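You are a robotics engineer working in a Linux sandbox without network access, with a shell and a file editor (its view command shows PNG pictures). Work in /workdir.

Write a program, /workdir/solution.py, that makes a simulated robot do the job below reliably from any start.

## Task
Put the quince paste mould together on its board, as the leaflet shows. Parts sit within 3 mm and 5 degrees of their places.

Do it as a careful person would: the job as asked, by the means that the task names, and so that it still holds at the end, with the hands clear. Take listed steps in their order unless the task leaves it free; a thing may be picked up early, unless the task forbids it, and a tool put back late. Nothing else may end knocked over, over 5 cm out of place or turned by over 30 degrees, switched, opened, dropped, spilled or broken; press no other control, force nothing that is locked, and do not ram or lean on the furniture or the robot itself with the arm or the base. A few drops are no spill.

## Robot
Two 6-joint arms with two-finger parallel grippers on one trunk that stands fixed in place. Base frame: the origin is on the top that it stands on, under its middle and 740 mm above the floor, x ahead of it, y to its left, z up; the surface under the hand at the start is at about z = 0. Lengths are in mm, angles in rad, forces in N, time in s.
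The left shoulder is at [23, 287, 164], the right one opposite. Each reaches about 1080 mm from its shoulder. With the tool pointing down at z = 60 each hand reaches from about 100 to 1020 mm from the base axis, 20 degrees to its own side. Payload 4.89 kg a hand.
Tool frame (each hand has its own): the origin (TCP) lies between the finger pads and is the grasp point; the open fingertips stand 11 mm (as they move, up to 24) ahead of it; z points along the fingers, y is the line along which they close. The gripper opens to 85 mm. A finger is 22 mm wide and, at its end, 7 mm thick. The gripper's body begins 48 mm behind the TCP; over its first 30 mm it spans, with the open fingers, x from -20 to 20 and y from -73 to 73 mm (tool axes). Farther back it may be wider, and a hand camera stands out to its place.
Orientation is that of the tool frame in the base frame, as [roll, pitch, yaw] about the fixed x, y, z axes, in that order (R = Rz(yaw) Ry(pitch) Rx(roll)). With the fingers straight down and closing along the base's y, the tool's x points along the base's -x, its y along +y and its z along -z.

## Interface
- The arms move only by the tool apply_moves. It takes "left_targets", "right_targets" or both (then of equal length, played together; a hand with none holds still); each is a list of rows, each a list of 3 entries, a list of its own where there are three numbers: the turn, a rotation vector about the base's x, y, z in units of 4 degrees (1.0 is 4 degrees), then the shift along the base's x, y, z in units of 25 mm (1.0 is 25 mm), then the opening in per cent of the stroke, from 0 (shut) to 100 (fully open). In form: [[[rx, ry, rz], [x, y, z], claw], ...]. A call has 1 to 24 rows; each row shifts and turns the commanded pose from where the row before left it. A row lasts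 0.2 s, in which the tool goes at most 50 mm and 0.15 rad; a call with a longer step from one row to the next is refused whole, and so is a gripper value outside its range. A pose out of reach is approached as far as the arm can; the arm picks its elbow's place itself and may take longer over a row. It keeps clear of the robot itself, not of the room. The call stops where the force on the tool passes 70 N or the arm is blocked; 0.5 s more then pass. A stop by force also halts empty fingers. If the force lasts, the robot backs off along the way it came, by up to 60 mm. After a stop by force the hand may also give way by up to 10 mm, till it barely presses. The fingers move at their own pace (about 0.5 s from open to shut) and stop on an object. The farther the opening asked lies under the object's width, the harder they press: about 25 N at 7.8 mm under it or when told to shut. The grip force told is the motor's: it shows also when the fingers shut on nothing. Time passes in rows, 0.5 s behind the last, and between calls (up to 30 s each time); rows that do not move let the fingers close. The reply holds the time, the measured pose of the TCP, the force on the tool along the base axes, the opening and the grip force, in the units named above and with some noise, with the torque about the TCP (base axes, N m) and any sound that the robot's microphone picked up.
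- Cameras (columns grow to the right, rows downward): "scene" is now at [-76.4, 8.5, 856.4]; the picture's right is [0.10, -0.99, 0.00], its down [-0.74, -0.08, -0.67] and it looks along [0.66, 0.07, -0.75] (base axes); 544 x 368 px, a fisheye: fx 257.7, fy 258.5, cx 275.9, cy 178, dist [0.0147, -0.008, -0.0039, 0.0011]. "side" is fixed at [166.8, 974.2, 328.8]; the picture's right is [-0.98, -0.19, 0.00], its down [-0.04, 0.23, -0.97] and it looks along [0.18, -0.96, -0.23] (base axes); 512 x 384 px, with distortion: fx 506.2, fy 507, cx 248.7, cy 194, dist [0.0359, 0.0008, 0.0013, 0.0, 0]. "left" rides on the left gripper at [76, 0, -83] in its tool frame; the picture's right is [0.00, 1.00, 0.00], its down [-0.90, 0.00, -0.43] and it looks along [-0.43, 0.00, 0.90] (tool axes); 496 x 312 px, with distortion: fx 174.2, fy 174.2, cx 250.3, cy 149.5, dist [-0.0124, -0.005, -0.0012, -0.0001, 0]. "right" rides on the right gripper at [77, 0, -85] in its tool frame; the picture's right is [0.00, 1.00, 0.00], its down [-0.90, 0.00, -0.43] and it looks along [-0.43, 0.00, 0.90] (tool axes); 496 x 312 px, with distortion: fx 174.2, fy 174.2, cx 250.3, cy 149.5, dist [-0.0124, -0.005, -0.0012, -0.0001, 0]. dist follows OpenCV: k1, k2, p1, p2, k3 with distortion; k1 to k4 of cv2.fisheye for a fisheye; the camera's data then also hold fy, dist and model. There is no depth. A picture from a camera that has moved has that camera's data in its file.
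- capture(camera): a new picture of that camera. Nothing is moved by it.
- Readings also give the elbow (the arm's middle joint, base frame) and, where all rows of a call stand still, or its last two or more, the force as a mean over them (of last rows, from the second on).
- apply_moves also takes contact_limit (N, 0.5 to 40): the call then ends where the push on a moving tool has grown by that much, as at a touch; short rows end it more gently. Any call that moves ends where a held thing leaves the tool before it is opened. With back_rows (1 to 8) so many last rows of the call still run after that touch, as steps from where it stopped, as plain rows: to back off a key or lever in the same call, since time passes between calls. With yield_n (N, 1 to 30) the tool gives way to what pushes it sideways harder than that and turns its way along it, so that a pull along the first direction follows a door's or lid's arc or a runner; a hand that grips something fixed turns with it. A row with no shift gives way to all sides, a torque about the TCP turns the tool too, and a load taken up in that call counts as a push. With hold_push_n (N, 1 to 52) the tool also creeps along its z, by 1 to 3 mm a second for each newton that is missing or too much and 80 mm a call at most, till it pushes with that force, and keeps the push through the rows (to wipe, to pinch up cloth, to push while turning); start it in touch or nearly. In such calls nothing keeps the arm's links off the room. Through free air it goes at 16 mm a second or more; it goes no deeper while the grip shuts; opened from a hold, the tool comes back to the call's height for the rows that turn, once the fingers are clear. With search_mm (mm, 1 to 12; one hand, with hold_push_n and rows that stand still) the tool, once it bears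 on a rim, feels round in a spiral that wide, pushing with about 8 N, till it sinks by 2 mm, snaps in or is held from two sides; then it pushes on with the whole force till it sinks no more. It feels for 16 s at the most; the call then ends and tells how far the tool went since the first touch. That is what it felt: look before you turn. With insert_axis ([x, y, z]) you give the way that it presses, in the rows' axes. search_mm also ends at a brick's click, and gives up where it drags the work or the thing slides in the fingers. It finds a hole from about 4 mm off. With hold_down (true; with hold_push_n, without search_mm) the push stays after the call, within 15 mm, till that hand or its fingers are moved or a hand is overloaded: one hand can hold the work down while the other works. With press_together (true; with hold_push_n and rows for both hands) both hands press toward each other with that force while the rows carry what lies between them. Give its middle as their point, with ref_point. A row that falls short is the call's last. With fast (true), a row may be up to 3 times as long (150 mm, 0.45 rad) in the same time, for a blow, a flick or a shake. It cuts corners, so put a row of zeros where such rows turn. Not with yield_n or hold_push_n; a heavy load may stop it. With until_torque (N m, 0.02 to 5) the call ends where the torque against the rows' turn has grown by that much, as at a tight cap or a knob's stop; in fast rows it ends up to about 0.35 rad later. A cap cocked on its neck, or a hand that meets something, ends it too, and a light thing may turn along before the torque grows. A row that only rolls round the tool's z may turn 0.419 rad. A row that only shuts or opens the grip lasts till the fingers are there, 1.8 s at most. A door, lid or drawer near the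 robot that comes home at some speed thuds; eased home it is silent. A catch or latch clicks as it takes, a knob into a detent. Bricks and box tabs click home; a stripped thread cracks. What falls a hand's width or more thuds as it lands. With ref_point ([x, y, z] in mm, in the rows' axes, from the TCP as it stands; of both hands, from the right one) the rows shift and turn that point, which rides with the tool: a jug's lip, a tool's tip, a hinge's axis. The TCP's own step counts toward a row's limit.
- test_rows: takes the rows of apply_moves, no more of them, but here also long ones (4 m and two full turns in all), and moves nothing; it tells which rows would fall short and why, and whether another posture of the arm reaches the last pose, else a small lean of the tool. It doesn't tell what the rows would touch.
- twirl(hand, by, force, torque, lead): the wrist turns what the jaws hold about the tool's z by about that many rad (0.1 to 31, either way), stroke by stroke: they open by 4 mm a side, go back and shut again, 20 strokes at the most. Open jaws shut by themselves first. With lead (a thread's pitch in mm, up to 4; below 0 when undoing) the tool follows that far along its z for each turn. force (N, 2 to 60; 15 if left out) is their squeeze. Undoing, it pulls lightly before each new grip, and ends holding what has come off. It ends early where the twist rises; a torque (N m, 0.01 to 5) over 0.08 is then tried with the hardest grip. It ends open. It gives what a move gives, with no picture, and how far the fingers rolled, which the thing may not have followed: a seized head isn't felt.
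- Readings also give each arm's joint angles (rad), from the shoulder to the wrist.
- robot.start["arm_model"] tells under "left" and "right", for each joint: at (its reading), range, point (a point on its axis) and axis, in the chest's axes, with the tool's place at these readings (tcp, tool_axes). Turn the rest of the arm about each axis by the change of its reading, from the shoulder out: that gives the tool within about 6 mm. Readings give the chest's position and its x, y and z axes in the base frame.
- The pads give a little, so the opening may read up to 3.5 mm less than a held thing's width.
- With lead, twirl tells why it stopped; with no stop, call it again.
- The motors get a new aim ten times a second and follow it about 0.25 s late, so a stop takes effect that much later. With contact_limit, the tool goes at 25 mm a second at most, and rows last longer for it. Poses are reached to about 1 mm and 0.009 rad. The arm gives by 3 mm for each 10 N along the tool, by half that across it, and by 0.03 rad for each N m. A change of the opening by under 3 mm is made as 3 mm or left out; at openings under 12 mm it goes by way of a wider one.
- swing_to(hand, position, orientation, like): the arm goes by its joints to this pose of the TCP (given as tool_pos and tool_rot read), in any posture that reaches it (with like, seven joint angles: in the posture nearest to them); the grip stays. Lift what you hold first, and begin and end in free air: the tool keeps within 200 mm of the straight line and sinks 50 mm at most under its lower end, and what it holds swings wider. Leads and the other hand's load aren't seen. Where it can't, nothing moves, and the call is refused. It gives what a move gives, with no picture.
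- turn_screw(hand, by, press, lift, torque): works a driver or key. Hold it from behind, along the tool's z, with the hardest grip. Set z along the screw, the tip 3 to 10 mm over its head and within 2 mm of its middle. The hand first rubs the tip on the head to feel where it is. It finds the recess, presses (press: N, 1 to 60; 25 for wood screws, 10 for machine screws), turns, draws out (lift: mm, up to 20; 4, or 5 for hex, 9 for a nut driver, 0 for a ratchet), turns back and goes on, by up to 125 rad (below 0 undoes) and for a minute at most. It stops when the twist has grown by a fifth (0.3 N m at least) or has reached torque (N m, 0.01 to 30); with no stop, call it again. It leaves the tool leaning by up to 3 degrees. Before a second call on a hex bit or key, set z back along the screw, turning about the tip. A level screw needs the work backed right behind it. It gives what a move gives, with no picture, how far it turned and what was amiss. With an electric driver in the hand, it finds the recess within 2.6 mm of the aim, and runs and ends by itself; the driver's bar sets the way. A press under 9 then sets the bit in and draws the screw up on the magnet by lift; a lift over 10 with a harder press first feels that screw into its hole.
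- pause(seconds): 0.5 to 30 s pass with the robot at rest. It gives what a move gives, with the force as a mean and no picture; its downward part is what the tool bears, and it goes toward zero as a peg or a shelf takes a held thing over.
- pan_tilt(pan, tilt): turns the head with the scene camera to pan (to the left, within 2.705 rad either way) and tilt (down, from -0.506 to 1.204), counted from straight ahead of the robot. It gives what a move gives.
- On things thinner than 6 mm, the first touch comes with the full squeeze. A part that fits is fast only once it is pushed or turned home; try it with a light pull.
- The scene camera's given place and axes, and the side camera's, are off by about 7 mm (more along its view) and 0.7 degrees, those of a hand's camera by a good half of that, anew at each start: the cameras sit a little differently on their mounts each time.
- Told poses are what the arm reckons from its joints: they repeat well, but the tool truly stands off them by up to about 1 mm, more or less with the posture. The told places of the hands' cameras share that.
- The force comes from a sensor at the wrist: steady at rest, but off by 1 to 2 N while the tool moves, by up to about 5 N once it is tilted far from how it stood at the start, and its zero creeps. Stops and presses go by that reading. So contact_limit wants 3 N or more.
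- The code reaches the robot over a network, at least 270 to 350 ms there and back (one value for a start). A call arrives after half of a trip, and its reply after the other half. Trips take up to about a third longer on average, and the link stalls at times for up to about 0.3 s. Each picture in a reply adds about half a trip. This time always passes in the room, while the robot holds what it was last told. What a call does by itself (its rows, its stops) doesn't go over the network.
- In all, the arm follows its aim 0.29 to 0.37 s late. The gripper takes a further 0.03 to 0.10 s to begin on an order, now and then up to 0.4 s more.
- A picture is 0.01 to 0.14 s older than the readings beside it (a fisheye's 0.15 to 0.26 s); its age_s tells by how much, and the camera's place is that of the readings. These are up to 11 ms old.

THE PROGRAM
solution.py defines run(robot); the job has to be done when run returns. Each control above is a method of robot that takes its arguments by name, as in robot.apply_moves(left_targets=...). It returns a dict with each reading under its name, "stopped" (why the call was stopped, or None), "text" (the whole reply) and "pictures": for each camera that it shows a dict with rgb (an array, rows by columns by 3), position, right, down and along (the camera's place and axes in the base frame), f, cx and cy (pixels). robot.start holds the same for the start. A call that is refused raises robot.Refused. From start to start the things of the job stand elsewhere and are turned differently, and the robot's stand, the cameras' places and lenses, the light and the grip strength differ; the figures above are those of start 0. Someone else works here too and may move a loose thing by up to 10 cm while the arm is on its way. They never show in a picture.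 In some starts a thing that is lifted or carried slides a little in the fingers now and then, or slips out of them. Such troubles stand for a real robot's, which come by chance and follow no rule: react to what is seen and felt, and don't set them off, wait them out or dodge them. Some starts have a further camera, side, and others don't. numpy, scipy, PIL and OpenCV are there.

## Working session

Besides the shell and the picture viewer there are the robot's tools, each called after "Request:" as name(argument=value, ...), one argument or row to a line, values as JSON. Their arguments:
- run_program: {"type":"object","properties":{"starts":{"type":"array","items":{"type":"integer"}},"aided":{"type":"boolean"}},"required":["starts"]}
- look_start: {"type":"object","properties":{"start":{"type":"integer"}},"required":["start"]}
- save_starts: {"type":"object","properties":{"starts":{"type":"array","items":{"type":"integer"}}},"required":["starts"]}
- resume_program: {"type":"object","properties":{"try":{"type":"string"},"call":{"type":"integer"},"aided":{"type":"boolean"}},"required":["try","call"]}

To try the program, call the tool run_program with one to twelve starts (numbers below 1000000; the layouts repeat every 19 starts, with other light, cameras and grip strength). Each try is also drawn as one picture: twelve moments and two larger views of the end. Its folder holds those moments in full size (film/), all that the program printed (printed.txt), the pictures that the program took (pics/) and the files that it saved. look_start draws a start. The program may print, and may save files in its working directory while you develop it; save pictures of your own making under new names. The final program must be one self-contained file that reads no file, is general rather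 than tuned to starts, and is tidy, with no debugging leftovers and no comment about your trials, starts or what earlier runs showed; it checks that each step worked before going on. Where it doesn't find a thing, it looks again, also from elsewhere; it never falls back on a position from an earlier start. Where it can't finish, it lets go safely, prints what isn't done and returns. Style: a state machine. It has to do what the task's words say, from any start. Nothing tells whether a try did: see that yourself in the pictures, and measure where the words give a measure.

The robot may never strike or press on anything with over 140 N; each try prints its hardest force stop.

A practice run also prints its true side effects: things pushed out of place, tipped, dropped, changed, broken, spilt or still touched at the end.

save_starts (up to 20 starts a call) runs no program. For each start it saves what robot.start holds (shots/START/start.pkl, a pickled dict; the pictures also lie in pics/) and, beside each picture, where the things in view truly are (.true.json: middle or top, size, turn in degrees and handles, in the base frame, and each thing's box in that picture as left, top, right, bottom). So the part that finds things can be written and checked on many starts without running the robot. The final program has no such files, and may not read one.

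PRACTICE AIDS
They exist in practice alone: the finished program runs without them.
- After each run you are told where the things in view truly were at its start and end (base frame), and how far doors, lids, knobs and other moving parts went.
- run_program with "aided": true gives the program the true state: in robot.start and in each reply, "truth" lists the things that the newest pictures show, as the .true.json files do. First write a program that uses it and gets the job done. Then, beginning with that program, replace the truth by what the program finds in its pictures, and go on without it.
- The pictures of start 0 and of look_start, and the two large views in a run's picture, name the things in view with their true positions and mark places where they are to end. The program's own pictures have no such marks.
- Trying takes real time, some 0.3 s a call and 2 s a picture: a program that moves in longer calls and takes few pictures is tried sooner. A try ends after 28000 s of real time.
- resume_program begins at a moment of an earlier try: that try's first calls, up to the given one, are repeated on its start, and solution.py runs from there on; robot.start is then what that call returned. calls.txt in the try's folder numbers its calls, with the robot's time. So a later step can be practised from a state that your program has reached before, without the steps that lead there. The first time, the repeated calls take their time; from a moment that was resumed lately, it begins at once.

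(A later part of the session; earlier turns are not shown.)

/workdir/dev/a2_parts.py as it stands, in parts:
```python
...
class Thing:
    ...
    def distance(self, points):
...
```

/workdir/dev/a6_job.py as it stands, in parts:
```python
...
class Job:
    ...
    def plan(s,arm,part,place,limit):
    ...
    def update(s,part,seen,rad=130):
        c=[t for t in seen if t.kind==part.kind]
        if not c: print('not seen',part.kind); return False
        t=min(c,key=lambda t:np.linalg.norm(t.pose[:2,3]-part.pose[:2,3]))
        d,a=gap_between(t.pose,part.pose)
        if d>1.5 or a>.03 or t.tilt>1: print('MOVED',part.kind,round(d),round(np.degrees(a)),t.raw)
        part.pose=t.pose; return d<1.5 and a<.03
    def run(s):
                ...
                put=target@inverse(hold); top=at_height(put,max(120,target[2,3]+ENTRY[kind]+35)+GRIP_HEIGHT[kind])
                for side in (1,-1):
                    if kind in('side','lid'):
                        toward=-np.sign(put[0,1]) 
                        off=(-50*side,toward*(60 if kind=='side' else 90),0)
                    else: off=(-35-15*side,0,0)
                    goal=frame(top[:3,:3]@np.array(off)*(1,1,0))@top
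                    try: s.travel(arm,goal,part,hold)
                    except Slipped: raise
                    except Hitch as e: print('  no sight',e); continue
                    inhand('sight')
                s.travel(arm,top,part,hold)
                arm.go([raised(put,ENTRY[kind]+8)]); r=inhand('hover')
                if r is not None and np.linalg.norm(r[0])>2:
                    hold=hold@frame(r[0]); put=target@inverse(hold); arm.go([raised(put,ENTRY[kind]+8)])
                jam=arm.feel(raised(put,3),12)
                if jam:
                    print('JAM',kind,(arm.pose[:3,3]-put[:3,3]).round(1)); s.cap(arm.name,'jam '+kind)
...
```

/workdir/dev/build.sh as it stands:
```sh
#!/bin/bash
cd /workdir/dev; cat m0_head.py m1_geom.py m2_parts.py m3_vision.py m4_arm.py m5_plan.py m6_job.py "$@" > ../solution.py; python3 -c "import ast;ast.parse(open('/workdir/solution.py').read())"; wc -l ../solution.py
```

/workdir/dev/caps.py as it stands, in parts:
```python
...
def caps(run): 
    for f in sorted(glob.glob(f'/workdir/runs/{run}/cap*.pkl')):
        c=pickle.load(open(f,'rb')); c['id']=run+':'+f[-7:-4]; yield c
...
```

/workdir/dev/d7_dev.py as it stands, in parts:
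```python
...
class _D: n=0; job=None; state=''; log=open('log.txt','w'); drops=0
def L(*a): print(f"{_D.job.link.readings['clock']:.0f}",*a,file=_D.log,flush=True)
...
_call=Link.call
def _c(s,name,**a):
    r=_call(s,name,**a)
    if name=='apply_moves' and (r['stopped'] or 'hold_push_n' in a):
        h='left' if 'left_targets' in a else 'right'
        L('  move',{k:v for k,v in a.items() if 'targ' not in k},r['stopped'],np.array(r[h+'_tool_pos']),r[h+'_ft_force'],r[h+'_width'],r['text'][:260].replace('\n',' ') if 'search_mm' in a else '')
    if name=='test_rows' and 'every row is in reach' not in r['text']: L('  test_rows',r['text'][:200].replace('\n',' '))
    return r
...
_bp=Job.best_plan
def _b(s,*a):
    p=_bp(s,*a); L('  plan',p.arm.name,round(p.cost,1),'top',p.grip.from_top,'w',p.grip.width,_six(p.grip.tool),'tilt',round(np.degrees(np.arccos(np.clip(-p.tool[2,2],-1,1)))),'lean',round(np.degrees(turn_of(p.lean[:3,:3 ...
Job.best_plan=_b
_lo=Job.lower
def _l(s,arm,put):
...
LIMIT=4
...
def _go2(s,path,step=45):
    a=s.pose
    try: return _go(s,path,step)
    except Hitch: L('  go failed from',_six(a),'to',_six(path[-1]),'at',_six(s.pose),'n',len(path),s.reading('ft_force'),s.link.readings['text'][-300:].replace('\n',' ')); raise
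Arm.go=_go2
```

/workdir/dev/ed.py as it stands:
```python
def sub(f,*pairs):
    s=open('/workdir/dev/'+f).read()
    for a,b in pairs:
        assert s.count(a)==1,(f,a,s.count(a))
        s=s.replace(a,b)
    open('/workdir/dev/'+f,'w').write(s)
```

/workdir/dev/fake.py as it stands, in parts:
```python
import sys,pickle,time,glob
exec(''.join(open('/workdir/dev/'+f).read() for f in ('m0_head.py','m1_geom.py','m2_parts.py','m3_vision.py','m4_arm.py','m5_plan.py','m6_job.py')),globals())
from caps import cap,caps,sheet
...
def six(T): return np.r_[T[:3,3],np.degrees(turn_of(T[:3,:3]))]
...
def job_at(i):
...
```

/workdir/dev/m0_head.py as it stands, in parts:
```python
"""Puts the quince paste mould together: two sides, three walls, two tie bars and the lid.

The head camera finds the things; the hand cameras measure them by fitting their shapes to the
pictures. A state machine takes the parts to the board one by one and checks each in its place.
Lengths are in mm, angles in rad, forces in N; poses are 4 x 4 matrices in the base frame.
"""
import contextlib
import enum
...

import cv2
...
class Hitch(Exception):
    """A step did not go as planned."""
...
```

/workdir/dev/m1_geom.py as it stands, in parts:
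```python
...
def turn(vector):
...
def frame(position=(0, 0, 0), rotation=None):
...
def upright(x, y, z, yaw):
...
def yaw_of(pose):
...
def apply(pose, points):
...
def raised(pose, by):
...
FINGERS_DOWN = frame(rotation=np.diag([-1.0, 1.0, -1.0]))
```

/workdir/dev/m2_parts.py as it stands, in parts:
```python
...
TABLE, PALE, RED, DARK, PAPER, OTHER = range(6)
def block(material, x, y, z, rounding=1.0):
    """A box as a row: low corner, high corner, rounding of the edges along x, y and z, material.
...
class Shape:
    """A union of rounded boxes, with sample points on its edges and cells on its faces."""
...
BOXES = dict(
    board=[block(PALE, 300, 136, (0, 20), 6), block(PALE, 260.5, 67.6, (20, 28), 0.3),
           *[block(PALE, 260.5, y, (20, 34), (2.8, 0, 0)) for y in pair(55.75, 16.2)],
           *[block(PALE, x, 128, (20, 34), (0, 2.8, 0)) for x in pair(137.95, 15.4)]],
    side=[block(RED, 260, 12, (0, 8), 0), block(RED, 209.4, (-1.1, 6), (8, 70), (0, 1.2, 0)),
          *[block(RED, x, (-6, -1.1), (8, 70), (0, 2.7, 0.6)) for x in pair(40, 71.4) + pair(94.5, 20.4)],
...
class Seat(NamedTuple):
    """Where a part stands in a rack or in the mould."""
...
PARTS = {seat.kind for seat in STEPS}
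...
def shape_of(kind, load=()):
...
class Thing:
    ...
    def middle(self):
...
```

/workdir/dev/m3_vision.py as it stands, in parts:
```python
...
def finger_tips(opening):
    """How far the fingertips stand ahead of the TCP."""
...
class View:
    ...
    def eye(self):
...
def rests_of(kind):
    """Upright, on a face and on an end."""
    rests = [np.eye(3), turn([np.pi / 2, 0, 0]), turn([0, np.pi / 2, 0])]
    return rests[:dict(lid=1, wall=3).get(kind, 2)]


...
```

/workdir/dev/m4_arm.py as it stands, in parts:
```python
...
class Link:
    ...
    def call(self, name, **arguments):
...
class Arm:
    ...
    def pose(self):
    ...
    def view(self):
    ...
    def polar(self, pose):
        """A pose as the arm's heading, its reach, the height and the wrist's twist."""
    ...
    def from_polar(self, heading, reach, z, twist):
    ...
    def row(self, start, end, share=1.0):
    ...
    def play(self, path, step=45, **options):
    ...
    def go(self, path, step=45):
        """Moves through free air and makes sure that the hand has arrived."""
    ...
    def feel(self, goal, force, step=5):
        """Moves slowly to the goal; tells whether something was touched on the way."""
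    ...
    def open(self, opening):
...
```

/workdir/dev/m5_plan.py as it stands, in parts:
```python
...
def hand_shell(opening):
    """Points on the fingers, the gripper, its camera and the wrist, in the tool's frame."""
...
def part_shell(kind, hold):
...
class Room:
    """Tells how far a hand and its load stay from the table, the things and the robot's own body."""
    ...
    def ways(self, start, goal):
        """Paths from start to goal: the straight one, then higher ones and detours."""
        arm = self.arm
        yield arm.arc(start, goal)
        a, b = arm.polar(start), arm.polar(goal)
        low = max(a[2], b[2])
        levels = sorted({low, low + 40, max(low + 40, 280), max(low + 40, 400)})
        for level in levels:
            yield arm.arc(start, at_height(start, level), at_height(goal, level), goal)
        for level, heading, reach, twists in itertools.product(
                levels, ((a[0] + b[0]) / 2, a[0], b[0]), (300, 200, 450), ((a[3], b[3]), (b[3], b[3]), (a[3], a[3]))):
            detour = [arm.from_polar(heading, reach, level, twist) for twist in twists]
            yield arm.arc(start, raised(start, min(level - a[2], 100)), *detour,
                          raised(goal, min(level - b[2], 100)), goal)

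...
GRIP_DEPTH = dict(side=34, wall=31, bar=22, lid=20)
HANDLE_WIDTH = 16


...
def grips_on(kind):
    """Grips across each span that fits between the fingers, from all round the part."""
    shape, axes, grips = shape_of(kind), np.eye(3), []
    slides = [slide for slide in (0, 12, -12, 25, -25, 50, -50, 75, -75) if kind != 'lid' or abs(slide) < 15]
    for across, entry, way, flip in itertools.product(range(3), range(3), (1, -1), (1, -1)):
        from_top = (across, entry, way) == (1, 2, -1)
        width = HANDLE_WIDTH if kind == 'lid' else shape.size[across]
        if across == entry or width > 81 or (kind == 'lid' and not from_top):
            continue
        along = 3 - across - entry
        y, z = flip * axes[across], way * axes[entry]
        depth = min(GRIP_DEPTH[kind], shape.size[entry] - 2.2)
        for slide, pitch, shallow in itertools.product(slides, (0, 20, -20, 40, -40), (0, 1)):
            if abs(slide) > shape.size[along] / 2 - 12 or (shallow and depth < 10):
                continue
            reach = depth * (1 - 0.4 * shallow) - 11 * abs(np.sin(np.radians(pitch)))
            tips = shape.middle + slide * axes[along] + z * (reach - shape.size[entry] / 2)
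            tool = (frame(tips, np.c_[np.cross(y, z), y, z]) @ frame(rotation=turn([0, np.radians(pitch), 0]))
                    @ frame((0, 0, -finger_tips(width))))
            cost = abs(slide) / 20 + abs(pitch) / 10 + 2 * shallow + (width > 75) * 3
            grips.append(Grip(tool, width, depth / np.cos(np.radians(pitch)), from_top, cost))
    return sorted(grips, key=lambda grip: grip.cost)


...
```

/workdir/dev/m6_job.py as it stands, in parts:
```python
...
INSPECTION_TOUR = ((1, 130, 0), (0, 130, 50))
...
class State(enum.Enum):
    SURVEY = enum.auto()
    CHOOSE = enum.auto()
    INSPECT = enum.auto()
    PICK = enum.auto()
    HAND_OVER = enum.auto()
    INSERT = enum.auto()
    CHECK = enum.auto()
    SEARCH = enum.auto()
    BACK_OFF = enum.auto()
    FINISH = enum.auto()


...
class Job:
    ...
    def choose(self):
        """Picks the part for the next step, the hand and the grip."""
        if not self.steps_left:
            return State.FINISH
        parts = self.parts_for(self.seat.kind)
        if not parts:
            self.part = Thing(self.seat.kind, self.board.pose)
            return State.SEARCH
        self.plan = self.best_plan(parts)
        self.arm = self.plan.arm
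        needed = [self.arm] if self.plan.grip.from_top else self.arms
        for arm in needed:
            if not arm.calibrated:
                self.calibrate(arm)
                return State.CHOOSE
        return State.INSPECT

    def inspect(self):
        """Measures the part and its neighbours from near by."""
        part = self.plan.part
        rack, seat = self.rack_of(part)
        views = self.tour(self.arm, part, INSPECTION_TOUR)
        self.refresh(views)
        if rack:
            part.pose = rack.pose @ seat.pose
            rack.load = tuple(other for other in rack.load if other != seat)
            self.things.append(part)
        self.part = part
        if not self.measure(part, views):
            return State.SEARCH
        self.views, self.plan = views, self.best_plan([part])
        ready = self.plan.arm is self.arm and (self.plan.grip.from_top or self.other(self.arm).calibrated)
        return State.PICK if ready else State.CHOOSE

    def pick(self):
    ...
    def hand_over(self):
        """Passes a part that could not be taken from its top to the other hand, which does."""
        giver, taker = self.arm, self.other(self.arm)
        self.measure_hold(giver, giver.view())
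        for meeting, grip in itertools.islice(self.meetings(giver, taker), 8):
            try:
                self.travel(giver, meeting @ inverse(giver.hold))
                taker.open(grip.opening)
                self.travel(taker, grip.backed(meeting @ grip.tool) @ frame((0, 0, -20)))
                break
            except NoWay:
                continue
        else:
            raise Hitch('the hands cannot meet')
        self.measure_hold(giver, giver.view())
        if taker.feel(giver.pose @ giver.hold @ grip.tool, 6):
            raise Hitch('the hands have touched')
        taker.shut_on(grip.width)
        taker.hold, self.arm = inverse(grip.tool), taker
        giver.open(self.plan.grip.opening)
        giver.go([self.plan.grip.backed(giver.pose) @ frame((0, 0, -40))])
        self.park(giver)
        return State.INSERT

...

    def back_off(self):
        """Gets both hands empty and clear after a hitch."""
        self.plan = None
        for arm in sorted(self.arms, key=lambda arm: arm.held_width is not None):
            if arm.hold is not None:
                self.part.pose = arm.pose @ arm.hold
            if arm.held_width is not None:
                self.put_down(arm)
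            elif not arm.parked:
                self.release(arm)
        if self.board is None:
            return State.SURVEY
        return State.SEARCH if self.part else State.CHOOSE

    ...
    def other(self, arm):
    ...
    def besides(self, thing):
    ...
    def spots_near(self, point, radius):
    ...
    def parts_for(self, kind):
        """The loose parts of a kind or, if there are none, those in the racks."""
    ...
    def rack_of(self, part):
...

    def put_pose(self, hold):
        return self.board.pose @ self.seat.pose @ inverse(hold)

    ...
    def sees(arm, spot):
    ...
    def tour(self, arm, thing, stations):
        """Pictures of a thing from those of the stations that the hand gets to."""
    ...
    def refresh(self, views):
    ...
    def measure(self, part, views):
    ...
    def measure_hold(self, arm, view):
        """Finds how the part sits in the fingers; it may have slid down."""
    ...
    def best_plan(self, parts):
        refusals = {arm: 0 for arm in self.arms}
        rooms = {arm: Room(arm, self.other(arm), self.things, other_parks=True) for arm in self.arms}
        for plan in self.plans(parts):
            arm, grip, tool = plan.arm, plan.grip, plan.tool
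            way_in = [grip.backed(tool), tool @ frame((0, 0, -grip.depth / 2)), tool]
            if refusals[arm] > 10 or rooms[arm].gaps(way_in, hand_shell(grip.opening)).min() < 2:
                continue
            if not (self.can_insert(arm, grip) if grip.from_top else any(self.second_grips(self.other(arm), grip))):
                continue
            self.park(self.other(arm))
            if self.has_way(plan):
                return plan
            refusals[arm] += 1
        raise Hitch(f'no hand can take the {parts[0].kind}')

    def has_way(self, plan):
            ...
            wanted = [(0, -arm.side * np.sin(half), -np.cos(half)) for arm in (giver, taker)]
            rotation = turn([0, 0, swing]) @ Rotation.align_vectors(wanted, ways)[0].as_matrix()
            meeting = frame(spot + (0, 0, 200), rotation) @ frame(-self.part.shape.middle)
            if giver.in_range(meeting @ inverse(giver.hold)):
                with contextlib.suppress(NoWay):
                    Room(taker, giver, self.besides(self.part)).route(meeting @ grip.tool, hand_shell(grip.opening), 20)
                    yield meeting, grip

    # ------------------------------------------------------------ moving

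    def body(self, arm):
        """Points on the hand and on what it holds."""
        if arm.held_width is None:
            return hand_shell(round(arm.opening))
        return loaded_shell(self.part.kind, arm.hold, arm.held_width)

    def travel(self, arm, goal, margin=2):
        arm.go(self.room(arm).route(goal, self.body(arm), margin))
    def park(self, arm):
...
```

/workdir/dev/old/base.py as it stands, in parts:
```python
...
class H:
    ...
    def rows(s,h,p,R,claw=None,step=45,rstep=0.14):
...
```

```bash
cd /workdir/dev; cat > e4.py <<'E'
from ed import sub
sub('m5_plan.py',
("HANDLE_WIDTH = 16\n","LID_HOLDS = [BOXES['lid'][1], block(PALE, (5.5, 74.5), 94.8, (0, 14)), BOXES['lid'][2]]\n"),
('''    """Grips across each span that fits between the fingers, from all round the part."""
    shape, axes, grips = shape_of(kind), np.eye(3), []
    slides = [slide for slide in (0, 12, -12, 25, -25, 50, -50, 75, -75) if kind != 'lid' or abs(slide) < 15]
    for across, entry, way, flip in itertools.product(range(3), range(3), (1, -1), (1, -1)):
        from_top = (across, entry, way) == (1, 2, -1)
        width = HANDLE_WIDTH if kind == 'lid' else shape.size[across]
        if across == entry or width > 81 or (kind == 'lid' and not from_top):
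            continue
''','''    """Grips across each span that fits between the fingers, from all round the part. The lid is
    held by its handle, its edge or a plug."""
    axes, grips = np.eye(3), []
    holds = [Shape([box]) for box in LID_HOLDS] if kind == 'lid' else [shape_of(kind)]
    for shape, across, entry, way, flip in itertools.product(holds, range(3), range(3), (1, -1), (1, -1)):
        from_top = shape is holds[0] and (across, entry, way) == (1, 2, -1)
        width = shape.size[across]
        if across == entry or width > 81:
            continue
'''),
("itertools.product(slides, (0, 20, -20, 40, -40), (0, 1))","itertools.product(\n                (0, 12, -12, 25, -25, 50, -50, 75, -75), (0, 20, -20, 40, -40), (0, 1))"))
sub('m3_vision.py',("dict(lid=1, wall=3).get(kind, 2)","3 if kind == 'wall' else 2"))
sub('m6_job.py',
("    SEARCH = enum.auto()\n","    SEARCH = enum.auto()\n    DRAG = enum.auto()\n"),
('''        parts = self.parts_for(self.seat.kind)
        if not parts:
            self.part = Thing(self.seat.kind, self.board.pose)
            return State.SEARCH
        self.plan = self.best_plan(parts)
        self.arm = self.plan.arm
''','''        parts = [self.part] if self.part else self.parts_for(self.seat.kind)
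        self.plan = self.best_plan(parts)
        if not self.plan and self.part:
            return State.DRAG
        if not self.plan:
            self.attend_to(parts[0] if parts else Thing(self.seat.kind, self.board.pose))
            return State.SEARCH
        self.arm = self.plan.arm
'''),
('''        part = self.plan.part
        rack, seat = self.rack_of(part)
        views = self.tour(self.arm, part, INSPECTION_TOUR)
        self.refresh(views)
        if rack:
            part.pose = rack.pose @ seat.pose
            rack.load = tuple(other for other in rack.load if other != seat)
            self.things.append(part)
        self.part = part
        if not self.measure(part, views):
            return State.SEARCH
        self.views, self.plan = views, self.best_plan([part])
        ready = self.plan.arm is self.arm and (self.plan.grip.from_top or self.other(self.arm).calibrated)
        return State.PICK if ready else State.CHOOSE
''','''        arm, part = self.arm, self.plan.part
        rack, seat = self.rack_of(part)
        views = self.tour(arm, part, INSPECTION_TOUR)
        self.refresh(views)
        if rack:
            part.pose = rack.pose @ seat.pose
        self.attend_to(part)
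        if not self.measure(part, views):
            return State.SEARCH
        self.views, self.plan = views, self.best_plan([part])
        ready = self.plan and self.plan.arm is arm and (self.plan.grip.from_top or self.other(arm).calibrated)
        return State.PICK if ready else State.CHOOSE
'''),
('''        giver, taker = self.arm, self.other(self.arm)
        self.measure_hold(giver, giver.view())
        for meeting''','''        giver, taker = self.arm, self.other(self.arm)
        with contextlib.suppress(NoWay):
            self.travel(giver, giver.from_polar(0, 350, 300, giver.polar(giver.pose)[3]))
        self.measure_hold(giver, giver.view())
        for meeting'''),
('''    def back_off(self):''','''    def drag(self):
        """Drags a part that no hand can grip, under the fingertips, to where there is more room."""
        part = self.part
        for arm, tool, shift in itertools.islice(self.drags(part), 16):
            self.park(self.other(arm))
            arm.open(0)
            try:
                self.travel(arm, raised(tool, 25))
            except NoWay:
                continue
            if not arm.feel(raised(tool, -8), 4, step=2) or arm.height > tool[2, 3] + 5:
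                raise Hitch(f'the {part.kind} is not where it was')
            arm.play([frame(shift) @ arm.pose], step=7, hold_push_n=8, insert_axis=[0, 0, -1])
            part.pose = frame(shift) @ part.pose
            arm.go([raised(arm.pose, 100)])
            return State.SEARCH
        raise Hitch(f'no hand can take the {part.kind}')

    def back_off(self):'''),
('''    def put_pose(self, hold):''','''    def attend_to(self, part):
        """From now on the part is a thing of its own, and the one to be seen through."""
        rack, seat = self.rack_of(part)
        if rack:
            rack.load = tuple(other for other in rack.load if other != seat)
        self.things, self.part = self.besides(part) + [part], part

    def put_pose(self, hold):'''),
('''            refusals[arm] += 1
        raise Hitch(f'no hand can take the {parts[0].kind}')
''','''            refusals[arm] += 1
        return None
'''),
('''    # ------------------------------------------------------------ moving
''','''    def roomier_places(self, part):
        """Shifts that slide the part clear of its neighbours without pushing them, the best first."""
        points, others, results = part_shell(part.kind, part.pose)[::3], self.besides(part), []
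        points = points[points[:, 2] > points[:, 2].min() + 3]
        for angle, length in itertools.product(np.arange(16) * np.pi / 8, (25, 50, 80, 120, 160)):
            shift = length * turn([0, 0, yaw_of(self.board.pose) + angle])[:, 0]
            track = points + np.linspace(0, 1, 12)[:, None, None] * shift
            gaps = np.min([thing.distance(track) for thing in others], axis=0)
            if gaps.min() > min(gaps[0].min(), 0) - 1 and len(self.spots_near(part.middle + shift, 100)) > 300:
                gain = np.minimum(gaps[-1], 40).mean() - np.minimum(gaps[0], 40).mean()
                central = min(arm.polar(frame(part.middle + shift))[1] for arm in self.arms) > 280
                results.append((gain - length / 80 + 3 * central, shift))
        return [shift for _, shift in sorted(results, key=lambda result: -result[0])]

    def drags(self, part):
        """Which hand can press on the part's top, in what pose, and slide it by how much."""
        up = part.pose[2, :3]
        top = part.middle + (0, 0, np.min(part.shape.size / 2 / np.maximum(np.abs(up), 1e-6)) + finger_tips(0))
        arms = sorted(self.arms, key=lambda arm: not self.sees(arm, part.middle[:2]))
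        for shift, arm, quarters in itertools.product(self.roomier_places(part), arms, range(4)):
            tool = upright(*top, yaw_of(self.board.pose) + quarters * np.pi / 2) @ FINGERS_DOWN
            track = [frame(share * shift) @ tool for share in np.linspace(0, 1, 6)]
            room = Room(arm, self.other(arm), self.besides(part), other_parks=True)
            if all(map(arm.in_range, track)) and room.gaps(track, hand_shell(0)).min() > 3:
                yield arm, tool, shift

    # ------------------------------------------------------------ moving
'''))
sub('d7_dev.py',("p=_bp(s,*a); L(","p=_bp(s,*a)\n    if not p: L('  no plan'); return p\n    L("),
("    except Hitch: L('  go failed","    except Slipped: raise\n    except Hitch: L('  go failed"),
("    r=_call(s,name,**a)\n","    _D.calls+=1; r=_call(s,name,**a)\n"),("drops=0","drops=0; calls=0"))
open('d7_dev.py','a').write('''_ch=Job.choose
def _ch2(s):
    if not s.part:
        pickle.dump(dict(things=[(t.kind,t.pose,[tuple(x) for x in t.load]) for t in s.things],table=(s.table[0],s.table[-1]),mount={a.name:(a.mount,a.calibrated,a.opening) for a in s.arms},arm=s.arm.name,model=s.link.readings['arm_model'],calls=_D.calls),open(f'state{len(s.board.load)}.pkl','wb'))
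    return _ch(s)
Job.choose=_ch2
''')
E
python3 e4.py
cat > mkresume.py <<'E'
import sys,pickle,base64
b=open(f'/workdir/runs/{sys.argv[1]}/state{sys.argv[2]}.pkl','rb').read(); print('call',pickle.loads(b)['calls'])
open('/workdir/dev/d9_resume.py','w').write(f'''
import base64
_ST=pickle.loads(base64.b64decode({base64.b64encode(b)!r}))
def _sv(s):
    s.things=[Thing(k,p,tuple(Seat(*x) for x in l)) for k,p,l in _ST['things']]; s.board=[t for t in s.things if t.kind=='board'][0]
    a,b=_ST['table']; s.table=np.mgrid[a[0]:b[0]+1:10,a[1]:b[1]+1:10,0:1].reshape(3,-1).T
    for arm in s.arms:
        arm.mount,arm.calibrated,arm.opening=_ST['mount'][arm.name]
        if arm.name==_ST['arm']: s.arm=arm
    _D.job=s; _D.calls=_ST['calls']; s.link.call('pause',seconds=0.5); return State.CHOOSE
Job.survey=_sv
def run(robot):
    robot.start['arm_model']=_ST['model']; Job(robot).run()
''')
E
cat > d8_drop.py <<'E'
# ======== dev: deliberate drops
_DROP=dict(p=0.55,most=4,rng=np.random.default_rng(),armed=False,n=0,kinds=PARTS,span=(0,1),stop_at=9)
_send=Arm.send
def _s2(arm,rows,**o):
    j=_D.job; rng=_DROP['rng']
    if _DROP['armed'] and arm.held_width is not None and _D.state=='insert' and not o:
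        _DROP['armed']=False; _DROP['n']+=1; k=int(len(rows)*rng.uniform(*_DROP['span'])); w=min(100,100*(arm.held_width+6)/85)
        if k>23: _send(arm,rows[:k-10]); rows=rows[k-10:]; k=10
        arm.link.call('apply_moves',**{arm.name+'_targets':rows[:k]+[[rows[k][0],rows[k][1],w]]}); L('  DROP',j.part.kind,k,len(rows),arm.pose[:3,3])
        return _send(arm,[arm.row(arm.pose,arm.pose)])
    return _send(arm,rows,**o)
Arm.send=_s2
_so=Arm.shut_on
def _s3(arm,w):
    _so(arm,w); _DROP['armed']=_D.job.part.kind in _DROP['kinds'] and _DROP['n']<_DROP['most'] and _DROP['rng'].random()<_DROP['p']
Arm.shut_on=_s3
_ch3=Job.choose
def _ch4(s): return State.FINISH if len(s.board.load)>=_DROP['stop_at'] else _ch3(s)
Job.choose=_ch4
E
cat > t26.py <<'E'
from fake import *
j=job_at(sys.argv[1]); v=[float(x) for x in sys.argv[3:]]
sh=shape_of(sys.argv[2]); j.attend_to(Thing(sys.argv[2],upright(*v[:3],np.radians(v[3]))@frame(rotation=turn([np.radians(v[4]),0,0]))@frame(-sh.middle)))
t=time.time(); p=j.best_plan([j.part]); print(p and (p.arm.name,p.grip.width,six(p.grip.tool)),time.time()-t); t=time.time()
for arm,tool,shift in itertools.islice(j.drags(j.part),3): print(arm.name,six(tool),shift,time.time()-t)
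E
ls ../runs/026_start84 | tail -12 | head -3; python3 t26.py 026_start84:20 side 465 22 6 -89 90; python3 t26.py 021_start54:66 wall 310 0 32 90 90;  python3 - <<'E'
exec(open('/workdir/dev/fake.py').read())
print({k:len(grips_on(k)) for k in PARTS})
print([c['id'][-3:]+c['tag'] for c in caps('021_start54')][50:66])
E
```

```text
cap032.pkl
cap033.pkl
cap034.pkl
None 3.1161444187164307
left [ 465.    22.    36.2    0.  -180.    -0. ] [17.7 17.7  0. ] 0.5161857604980469
right [ 465.    22.    36.2    0.  -180.    -0. ] [17.7 17.7  0. ] 0.5445899963378906
left [ 465.    22.    36.2    0.  -180.    -0. ] [ 17.7 -17.7  -0. ] 0.5734617710113525
('left', np.float64(80.0), array([  0. ,  10.8,  30.5,  69.3,  69.3, -69.3])) 2.119295120239258
{'side': 660, 'lid': 1200, 'wall': 480, 'bar': 600}
['050search side', '051search side', '052search side', '053inspect side', '054inspect side', '055pick side', '056insert side', '057check side', '058check side', '059inspect wall', '060inspect wall', '061pick wall', '062insert wall', '063check wall', '064check wall', '065inspect wall']
```

```bash
cd /workdir/dev; cat > e5.py <<'E'
import re
s=open('m6_job.py').read()
a=s.index('    def roomier_places'); b=s.index('    def drags')
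s=s[:a]+'''    def roomier_places(self, part):
        """Shifts that slide the part, without pushing its neighbours, to where a hand fits round it."""
        def gaps(points):
            return np.min([thing.distance(points).min(-1) for thing in self.besides(part)], axis=0)

        points, results = part_shell(part.kind, part.pose)[::3], []
        points = points[points[:, 2] > points[:, 2].min() + 3]
        grips = sorted(grips_on(part.kind), key=lambda grip: grip.cost + 30 * (part.pose @ grip.tool)[2, 2])[:24]
        hands = [(apply(part.pose @ grip.tool, hand_shell(grip.opening)[::3]), grip.cost) for grip in grips]
        for angle, length in itertools.product(np.arange(16) * np.pi / 8, (20, 40, 70, 110, 160)):
            shift = length * turn([0, 0, yaw_of(self.board.pose) + angle])[:, 0]
            track = gaps(points + np.linspace(0, 1, 12)[:, None, None] * shift)
            if track.min() > min(track[0], 0) - 1 and len(self.spots_near(part.middle + shift, 60)) > 105:
                ease = max(min(gaps(hand + shift), 15) - cost for hand, cost in hands)
                results.append((length / 30 - ease, shift))
        return [shift for _, shift in sorted(results, key=lambda result: result[0])]

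'''+s[b:]
open('m6_job.py','w').write(s)
E
python3 e5.py; python3 t26.py 026_start84:20 side 465 22 6 -89 90; python3 t26.py 021_start54:66 wall 310 46 32 90 90;  python3 t26.py 021_start54:66 wall 310 -46 32 90 90
```

```text
None 2.6362264156341553
left [465.   22.   36.2 127.3 127.3   0. ] [ 15.3 -37.   -0. ] 1.7664239406585693
left [ 465.    22.    36.2    0.  -180.    -0. ] [ 15.3 -37.   -0. ] 1.7741882801055908
left [ 465.    22.    36.2  127.3 -127.3    0. ] [ 15.3 -37.   -0. ] 1.7817227840423584
None 23.61210608482361
left [ 310.    46.    60.2    0.4 -180.    -0. ] [-0.1 20.   0. ] 0.2992837429046631
left [310.   46.   60.2 180.    0.4   0. ] [-0.1 20.   0. ] 0.3420543670654297
right [ 310.    46.    60.2    0.4 -180.    -0. ] [-0.1 20.   0. ] 0.38501739501953125
None 22.694115161895752
```

```bash
cd /workdir/dev; cat > t27.py <<'E'
from fake import *
j=job_at('026_start84:20'); sh=shape_of('side'); print([(t.kind,six(t.pose)) for t in j.things])
j.things=[t for t in j.things if t.kind!='side']
j.attend_to(Thing('side',upright(465,22,6,np.radians(-89))@frame(rotation=turn([np.pi/2,0,0]))@frame(-sh.middle)))
for k in range(4):
    p=j.best_plan([j.part]); print(p and (p.arm.name,p.grip.width,six(p.grip.tool),six(p.tool)))
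    if p: break
    arm,tool,shift=next(j.drags(j.part)); print(shift); j.part.pose=frame(shift)@j.part.pose
E
python3 t27.py
```

```text
[('leaflet', array([496.3, -33. ,   4. , -23.6,  23.3, -86.9])), ('board', array([360.6, -49. ,   0. ,   0. ,   0. , -90. ])), ('long_rack', array([373.7, 281. ,   0. ,   0. ,   0. ,  94.5])), ('lid', array([ 571.9,  370.5,    0. ,   -0. ,   -0. , -159.7])), ('short_rack', array([ 203.9, -251.3,    0. ,   -0. ,   -0. , -177.5])), ('bar', array([ 300.5, -332.3,    0. ,    0. ,    0. ,  -88.7])), ('bar', array([ 391.9, -328.3,    0. ,    0. ,    0. ,  136.7]))]
None
[ 15.3 -37.   -0. ]
None
[-0. 20.  0.]
None
[-0. 20.  0.]
None
[  0. -20.  -0.]
```

```bash
cd /workdir/dev; cat > e5.py <<'E'
import re
s=open('m6_job.py').read()
a=s.index('    def roomier_places'); b=s.index('    def drags')
s=s[:a]+'''    def roomier_places(self, part):
        """Shifts that slide the part, without pushing its neighbours, to where a hand fits round it."""
        def distances(points, shifts):
            return np.min([thing.distance(points + shifts[:, None]) for thing in self.besides(part)], axis=0)

        points, results = part_shell(part.kind, part.pose)[::3], []
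        points = points[points[:, 2] > points[:, 2].min() + 3]
        grips = sorted(grips_on(part.kind), key=lambda grip: grip.cost + 30 * (part.pose @ grip.tool)[2, 2])[:24]
        hands = [(apply(part.pose @ grip.tool, hand_shell(grip.opening)[::3]), grip.cost) for grip in grips]
        for angle in np.r_[yaw_of(self.board.pose) + np.arange(16) * np.pi / 8, yaw_of(part.pose) + (0, np.pi)]:
            shifts = np.arange(0, 350, 20)[:, None] * turn([0, 0, angle])[:, 0]
            overlaps = (distances(points, shifts) < -1).sum(1)
            on_table = [len(self.spots_near(part.middle + shift, 50)) > 70 for shift in shifts]
            shifts = shifts[1:][np.logical_and.accumulate((overlaps <= 1.2 * overlaps[0]) & on_table)[1:]]
            ease = np.max([distances(hand, shifts).min(1, initial=15) - cost for hand, cost in hands], axis=0)
            results += zip(np.linalg.norm(shifts, axis=1) / 30 - ease, shifts)
        return [shift for _, shift in sorted(results, key=lambda result: result[0])]

'''+s[b:]
s=s.replace("step=7, hold_push_n=8","step=10, hold_push_n=8")
open('m6_job.py','w').write(s)
E
python3 e5.py; time python3 t27.py;  python3 t26.py 021_start54:66 wall 310 46 32 90 90
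```

```text
[('leaflet', array([496.3, -33. ,   4. , -23.6,  23.3, -86.9])), ('board', array([360.6, -49. ,   0. ,   0. ,   0. , -90. ])), ('long_rack', array([373.7, 281. ,   0. ,   0. ,   0. ,  94.5])), ('lid', array([ 571.9,  370.5,    0. ,   -0. ,   -0. , -159.7])), ('short_rack', array([ 203.9, -251.3,    0. ,   -0. ,   -0. , -177.5])), ('bar', array([ 300.5, -332.3,    0. ,    0. ,    0. ,  -88.7])), ('bar', array([ 391.9, -328.3,    0. ,    0. ,    0. ,  136.7]))]
None
[   5.2 -300.    -0. ]
('right', np.float64(70.0), array([ 0. , 12.2, 35. , 90. ,  0. ,  0. ]), array([ 470.2, -278. ,   18.2,  128.4, -126.2,   -0. ]))
None 22.264246225357056
left [ 310.    46.    60.2    0.4 -180.    -0. ] [ -1.1 280.    0. ] 2.6313207149505615
right [ 310.    46.    60.2    0.4 -180.    -0. ] [ -1.1 280.    0. ] 2.670968770980835
right [310.   46.   60.2 180.    0.4   0. ] [ -1.1 280.    0. ] 2.696798324584961
real	0m4.087s
user	0m4.175s
sys	0m0.077s
```

```bash
cd /workdir/dev; cat > e6.py <<'E'
from ed import sub
sub('m6_job.py',("        points = points[points[:, 2] > points[:, 2].min() + 3]\n","        points[:, 2] = points[:, 2].clip(points[:, 2].min() + 2)\n"))
E
python3 e6.py; python3 t27.py | tail -2;  python3 t26.py 021_start54:66 wall 310 46 32 90 90; cat > d8b.py <<'E'
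_DROP.update(p=0.85,most=5,kinds={'side'},span=(0.55,1),stop_at=2); LIMIT=6
E
./build.sh d7_dev.py d8_drop.py d8b.py; python3 -c "
for s in (103,107,113,105): print(s,s%19)"
```

```text
[   5.2 -300.    -0. ]
('right', np.float64(70.0), array([ 0. , 12.2, 35. , 90. ,  0. ,  0. ]), array([ 470.2, -278. ,   18.2,  128.4, -126.2,   -0. ]))
None 23.453617334365845
left [ 310.    46.    60.2    0.4 -180.    -0. ] [-0.1 20.   0. ] 0.33813023567199707
left [310.   46.   60.2 180.    0.4   0. ] [-0.1 20.   0. ] 0.38930583000183105
right [ 310.    46.    60.2    0.4 -180.    -0. ] [-0.1 20.   0. ] 0.4317333698272705
1698 ../solution.py
103 8
107 12
113 18
105 10
```

Request:
run_program(
  starts=[103,107,113,105],
  aided=true,
)

```text
start 103: the program ran to its end; ended at 1417 s after 681 calls; force stops 0; side effects: none; picture: runs/027_start103/film.png
truly, at the start (base frame, mm): mould side middle [405.0, 283.0, 47.0], turned -85.0 degrees; mould side middle [341.0, 278.0, 47.0], turned 95.0 degrees; cross wall middle [203.0, -201.0, 43.0], turned 2.0 degrees; cross wall middle [205.0, -251.0, 43.0], turned 2.0 degrees; cross wall middle [208.0, -301.0, 43.0], turned 2.0 degrees; dark tie bar middle [304.0, -333.0, 21.0], turned -89.0 degrees; dark tie bar middle [395.0, -327.0, 21.0], turned -43.0 degrees; mould lid middle [571.0, 376.0, 19.0], turned 21.0 degrees; leaflet middle [592.0, -32.0, 133.0], turned -89.0 degrees; mould board middle [360.0, -50.0, 17.0], turned -90.0 degrees; long rack middle [373.0, 280.0, 13.0], turned -85.0 degrees
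truly, at the end (base frame, mm): mould side middle [314.0, -60.0, 55.0], turned 88.0 degrees; mould side middle [397.0, -63.0, 55.0], turned -92.0 degrees; cross wall middle [203.0, -201.0, 43.0], turned 2.0 degrees; cross wall middle [205.0, -251.0, 43.0], turned 2.0 degrees; cross wall middle [208.0, -301.0, 43.0], turned 2.0 degrees; dark tie bar middle [304.0, -333.0, 21.0], turned -89.0 degrees; dark tie bar middle [395.0, -327.0, 21.0], turned -43.0 degrees; mould lid middle [571.0, 376.0, 19.0], turned 21.0 degrees
INSERT: the left hand has lost its part
DRAG: the side is not where it was
DRAG: the side is not where it was
DRAG: the side is not where it was
DRAG: the side is not where it was
DRAG: the side is not where it was
INSERT: the left hand has lost its part
The mould is together.

start 107: the program ran to its end; ended at 832 s after 516 calls; force stops 0; side effects: none; picture: runs/027_start107/film.png
truly, at the start (base frame, mm): mould side middle [339.0, 265.0, 47.0], turned -86.0 degrees; mould side middle [276.0, 261.0, 47.0], turned 94.0 degrees; cross wall middle [231.0, -259.0, 43.0], turned 31.0 degrees; cross wall middle [258.0, -302.0, 43.0], turned 31.0 degrees; cross wall middle [284.0, -345.0, 43.0], turned 31.0 degrees; dark tie bar middle [221.0, -130.0, 21.0], turned 118.0 degrees; dark tie bar middle [418.0, -407.0, 21.0], turned -38.0 degrees; mould lid middle [636.0, 284.0, 19.0], turned 130.0 degrees; leaflet middle [559.0, -98.0, 133.0], turned -93.0 degrees; mould board middle [360.0, -50.0, 17.0], turned -90.0 degrees; short rack middle [258.0, -302.0, 13.0], turned 31.0 degrees; long rack middle [307.0, 263.0, 13.0], turned -86.0 degrees
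truly, at the end (base frame, mm): mould side middle [318.0, -49.0, 55.0], turned 90.0 degrees; mould side middle [400.0, -49.0, 55.0], turned -90.0 degrees; cross wall middle [231.0, -259.0, 43.0], turned 31.0 degrees; cross wall middle [258.0, -302.0, 43.0], turned 31.0 degrees; cross wall middle [284.0, -345.0, 43.0], turned 31.0 degrees; dark tie bar middle [221.0, -130.0, 21.0], turned 118.0 degrees; dark tie bar middle [418.0, -407.0, 21.0], turned -38.0 degrees; mould lid middle [636.0, 284.0, 19.0], turned 130.0 degrees
INSERT: the left hand has lost its part
INSERT: the left hand has lost its part
INSERT: the left hand has lost its part
HAND_OVER: the hands cannot meet
INSERT: the right hand has lost its part
PICK: the right hand has lost its part
INSERT: the left hand has lost its part
The mould is together.

start 113: the program ran to its end; ended at 963 s after 581 calls; force stops 0; side effects: none; picture: runs/027_start113/film.png
truly, at the start (base frame, mm): mould side middle [251.0, 273.0, 47.0], turned -78.0 degrees; mould side middle [189.0, 259.0, 47.0], turned 102.0 degrees; cross wall middle [207.0, -327.0, 43.0], turned 16.0 degrees; cross wall middle [220.0, -375.0, 43.0], turned 16.0 degrees; cross wall middle [234.0, -423.0, 43.0], turned 16.0 degrees; dark tie bar middle [410.0, -441.0, 21.0], turned 53.0 degrees; dark tie bar middle [154.0, -140.0, 21.0], turned 88.0 degrees; mould lid middle [422.0, 324.0, 19.0], turned 174.0 degrees; leaflet middle [553.0, -106.0, 133.0], turned -96.0 degrees; mould board middle [310.0, -50.0, 17.0], turned -90.0 degrees; short rack middle [220.0, -375.0, 13.0], turned 16.0 degrees
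truly, at the end (base frame, mm): mould side middle [351.0, -50.0, 55.0], turned -90.0 degrees; mould side middle [269.0, -50.0, 55.0], turned 90.0 degrees; cross wall middle [207.0, -327.0, 43.0], turned 16.0 degrees; cross wall middle [220.0, -375.0, 43.0], turned 16.0 degrees; cross wall middle [234.0, -423.0, 43.0], turned 16.0 degrees; dark tie bar middle [410.0, -441.0, 21.0], turned 53.0 degrees; dark tie bar middle [154.0, -140.0, 21.0], turned 88.0 degrees; mould lid middle [422.0, 324.0, 19.0], turned 174.0 degrees
INSERT: the left hand fell short
BACK_OFF: the left hand has lost its part
INSERT: the left hand has lost its part
INSERT: the left hand has lost its part
INSERT: the left hand has lost its part
INSERT: the left hand has lost its part
HAND_OVER: the right hand has lost its part
The mould is together.

start 105: the program ran to its end; ended at 1021 s after 569 calls; force stops 0; side effects: mould side0 was dropped, not set down; picture: runs/027_start105/film.png
truly, at the start (base frame, mm): mould side middle [340.0, 391.0, 47.0], turned -103.0 degrees; mould side middle [277.0, 405.0, 47.0], turned 77.0 degrees; cross wall middle [208.0, -233.0, 43.0], turned -14.0 degrees; cross wall middle [196.0, -281.0, 43.0], turned -14.0 degrees; cross wall middle [184.0, -330.0, 43.0], turned -14.0 degrees; dark tie bar middle [371.0, 22.0, 21.0], turned 92.0 degrees; dark tie bar middle [402.0, -253.0, 21.0], turned -88.0 degrees; mould lid middle [455.0, 466.0, 19.0], turned 92.0 degrees; long rack middle [309.0, 398.0, 13.0], turned -103.0 degrees; short rack middle [196.0, -281.0, 13.0], turned -14.0 degrees
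truly, at the end (base frame, mm): mould side middle [218.0, 50.0, 55.0], turned 90.0 degrees; mould side middle [301.0, 50.0, 55.0], turned -90.0 degrees; cross wall middle [208.0, -233.0, 43.0], turned -14.0 degrees; cross wall middle [196.0, -281.0, 43.0], turned -14.0 degrees; cross wall middle [184.0, -330.0, 43.0], turned -14.0 degrees; dark tie bar middle [389.0, 23.0, 7.0], turned 93.0 degrees; dark tie bar middle [402.0, -253.0, 21.0], turned -88.0 degrees; mould lid middle [455.0, 466.0, 19.0], turned 92.0 degrees
INSERT: the left hand has lost its part
INSERT: the right hand has lost its part
INSERT: the left hand has lost its part
HAND_OVER: the right hand has missed its part
BACK_OFF: the left hand has lost its part
INSERT: the left hand has lost its part
INSERT: the left hand has lost its part
The mould is together.
```

```bash
cd /workdir/runs; F='HITCH|DROP|HAND_OVER|top False|n=4 |go failed|DRAG|no plan'; echo == 103;  awk '/DRAG/{d=1} /SEARCH/{d=0} d&&/move/{print; next} /'"$F"'/{print}' 027_start103/log.txt | sed 's/  */ /g; s/stopped in row.*tool got//' | cut -c1-170 | head -50; echo == 113; grep -B5 "go failed" 027_start113/log.txt | sed 's/  */ /g; s/stopped in row.*tool got//' | cut -c1-470; grep HITCH 027_start113/log.txt | head -2; echo == 105; grep -B8 -A8 "has missed" 027_start105/log.txt | sed 's/  */ /g; s/stopped in row.*tool got//' | cut -c1-200
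```

```text
== 103
100 DROP side 10 18 [407.8 -16.5 279.8]
101 HITCH Slipped('the left hand has lost its part') ['insert:1150', 'travel:1531', '_go2:1669', 'go:759', 'play:754', '_s2:1688', 'send:740', 'check_hold:733']
121 side n=4 v=5 c=0.95 e=0.70 m=25666 x=1119 at [460.1 -13. 3.7] d [ -0.5 -0.8 70.2 -0.1 -180. -2.2] err [ -1.9 -4. -12.3] tilt 72
121 no plan
121 DRAG
144 move {'contact_limit': 4}  [460.3 -13.1 47.4] [0.3, 0.5, 1.3] 0.0 
144 HITCH Hitch('the side is not where it was') ['drag:1200']
164 side n=4 v=5 c=0.95 e=0.85 m=32076 x=1427 at [457.5 -10.5 15.9] d [-0.1 0.1 0.3 -1.2 -0. -0.1] err [-1.5 -0.5 -0.1] tilt 72
164 no plan
164 DRAG
188 move {'contact_limit': 4}  [457.8 -10.8 47.7] [0.3, 0.1, 0.4] 0.0 
193 move {'hold_push_n': 8, 'insert_axis': [0, 0, -1]} None [ 457.8 -211. 35.7] [-0.5, 0.3, 0.1] 0.0 
212 side n=4 v=5 c=0.94 e=0.76 m=19377 x=810 at [457.7 -19.9 5.6] d [ 0.2 -0.4 70.1 0.3 -179.9 -1. ] err [ -2.3 0.1 -10.4] tilt 72
212 no plan
212 DRAG
236 move {'contact_limit': 4}  [457.7 -19.9 47.8] [-0.6, 1.0, 3.4] 0.0 
236 HITCH Hitch('the side is not where it was') ['drag:1200']
258 side n=4 v=5 c=0.95 e=0.83 m=31514 x=1314 at [457.3 -21.2 15.7] d [ 0.1 -0.4 0.2 -4.6 0.1 -0.4] err [-1.7 -1.2 -0.3] tilt 72
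258 no plan
258 DRAG
282 move {'contact_limit': 4}  [456.7 -21.2 47.6] [-0.7, -0.1, 0.2] 0.0 
287 move {'hold_push_n': 8, 'insert_axis': [0, 0, -1]} None [ 457. -221.1 33.3] [-0.2, 0.5, -0.1] 0.0 
352 side n=4 v=5 c=0.93 e=0.80 m=20638 x=1067 at [459.2 -23.6 19.8] d [ 0. 3.5 1.5 1.1 -0.5 1.5] err [-0.8 1.4 3.8] tilt 72
352 no plan
352 DRAG
386 move {'contact_limit': 4}  [459.6 -24. 47.2] [0.2, -0.3, 0.9] 0.0 
390 move {'hold_push_n': 8, 'insert_axis': [0, 0, -1]} None [ 458.9 -203.6 37.9] [0.9, 0.2, 0.1] 0.0 
431 side n=4 v=5 c=0.94 e=0.67 m=20903 x=1003 at [461.6 -25.1 5.5] d [ 0.2 -0.6 70. 0.9 -179.8 -2.7] err [ 1.6 0.9 -10.5] tilt 72
431 no plan
431 DRAG
462 move {'contact_limit': 4}  [461.1 -25.1 46.2] [0.3, -0.6, 0.6] 0.0 
462 HITCH Hitch('the side is not where it was') ['drag:1200']
501 side n=4 v=5 c=0.93 e=0.84 m=32243 x=1248 at [458.5 -25.9 16.4] d [ 0.4 -1.7 0.3 -3.2 -0.1 -0.6] err [1.5 0.1 0.4] tilt 72
501 no plan
501 DRAG
535 move {'contact_limit': 4}  [459.1 -26. 46.7] [1.0, -0.7, -0.2] 0.0 
540 move {'hold_push_n': 8, 'insert_axis': [0, 0, -1]} None [ 456.5 -206.2 37.9] [-0.1, 0.1, -0.3] 0.0 
580 side n=4 v=5 c=0.94 e=0.67 m=20843 x=1028 at [461.3 -26.3 4.5] d [ -0. -1.1 69.9 -0.4 180. 2.4] err [ 2.3 0.7 -11.5] tilt 72
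580 no plan
580 DRAG
611 move {'contact_limit': 4}  [461.6 -26.8 45.9] [-0.4, 0.4, 0.5] 0.0 
611 HITCH Hitch('the side is not where it was') ['drag:1200']
652 side n=4 v=5 c=0.93 e=0.86 m=32068 x=1216 at [457.6 -27.7 16.1] d [ 0.5 -1.5 0.6 -3.3 -0.1 -0.6] err [ 0.6 -0.7 0.1] tilt 72
652 no plan
652 DRAG
687 move {'contact_limit': 4}  [456.5 -28.3 47.3] [0.0, 0.1, 0.9] 0.0 
692 move {'hold_push_n': 8, 'insert_axis': [0, 0, -1]} None [ 454.7 -208.1 39. ] [0.7, -0.9, 0.2] 0.0 
733 side n=4 v=5 c=0.94 e=0.57 m=20091 x=932 at [461.7 -28.8 4.3] d [ 0.3 -1.1 -0.1 -1.6 0.1 -0.2] err [ 2.7 1.2 -11.7] tilt 73
733 no plan
733 DRAG
== 113
81 cap 9 left
81 side n=1 v=1 c=0.79 e=0.85 m=4200 x=338 at [251.1 273.5 46.4] d [ 0. -0.3 -0.3 0.3 -0.3 0. ] err [ 0.1 0.5 -0.6] tilt 0
81 side n=1 v=3 c=0.79 e=0.89 m=10959 x=836 at [251.3 273.5 46.8] d [-0.2 0.5 0.4 0.3 0.3 -0. ] err [ 0.3 0.5 -0.2] tilt 0
91 INSERT
95 DROP side 8 15 [352. 114.8 123.1]
96 go failed from [250.5 274.3 131.8 112.6 140. -0.3] to [351.9 -49.1 116.4 127.2 127.4 0. ] at [ 352. 114.9 123.2 -121.3 -132.7 0.4] n 15 [0.5, 0.9, 0.7] 0.0 right_joint angles: [1.136, -0.14, 0.0, 0.559, 0.415, 1.571, 0.0] right_elbow: [28.9, -470.0, 584.9] left joints allow a turn about the tool's z of: [1.92, -4.014] chest position: [-0.0, -0.1, 163.9] chest axes: [[1.0, 0.0, 0.0], [0.0, 1.0, 0.0], [0.0, 0.0, 1.0]] head pan, tilt: [-0.002, 1.201]
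96 HITCH Hitch('the left hand fell short') ['insert:1150', 'travel:1531', '_go2:1669', 'go:765']
102 HITCH Slipped('the left hand has lost its part') ['back_off:1214', 'put_down:1578', 'find_room_for:1595', 'travel:1531', '_go2:1669', 'go:759', 'play:754', '_s2:1689', 'send:740', 'check_hold:733']
== 105
452 side n=1 v=3 c=0.98 e=0.80 m=48979 x=912 at [255.6 33.8 35.8] d [-0.3 0.3 0.1 -0.1 0.1 0.2] err [ 0.6 -1.2 -1.2] tilt 90
460 HAND_OVER
464 cap 45 left
464 side n=1 v=1 c=0.96 e=0.94 m=18428 x=165 at [409.1 284.5 283.8] d [ 0.1 -3.9 -1.3 0.1 0.2 0.1] err [ 0.1 -1.5 -2.2] tilt 97
464 side n=5 v=1 c=0.96 e=0.94 m=18425 x=165 at [409.1 284.5 283.6] d [ 0.1 -1. -1.3 0.1 0.2 0.1] err [ 0.1 -1.5 -2.4] tilt 97
480 cap 46 left
480 side n=1 v=1 c=0.91 e=0.87 m=20427 x=162 at [360.4 -0.4 200.2] d [ 0. -0.3 0.5 -0. -0. -0.1] err [-0.6 -1.4 -2.8] tilt 52
480 side n=5 v=1 c=0.91 e=0.86 m=20413 x=165 at [360.4 -0.5 200.1] d [ 0.1 1.6 2.5 -0.1 -0.1 0. ] err [-0.6 -1.5 -2.9] tilt 52
488 HITCH Hitch('the right hand has missed its part') ['hand_over:1139', '_s3:1693', 'shut_on:783']
488 BACK_OFF
494 move {} stopped in row 5 (left hand): the held thing left the tool; the commanded pose is now the measured one [359.2 10.2 330.9] [-0.9, 2.3, 3.1] 0.0 
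494 HITCH Slipped('the left hand has lost its part') ['back_off:1214', 'put_down:1577', 'lift:1547', '_go2:1669', 'go:759', 'play:754', '_s2:1689', 'send:740', 'check_hold:733']
494 BACK_OFF
500 SEARCH
512 cap 47 left
514 cap 48 left
518 cap 49 left
```

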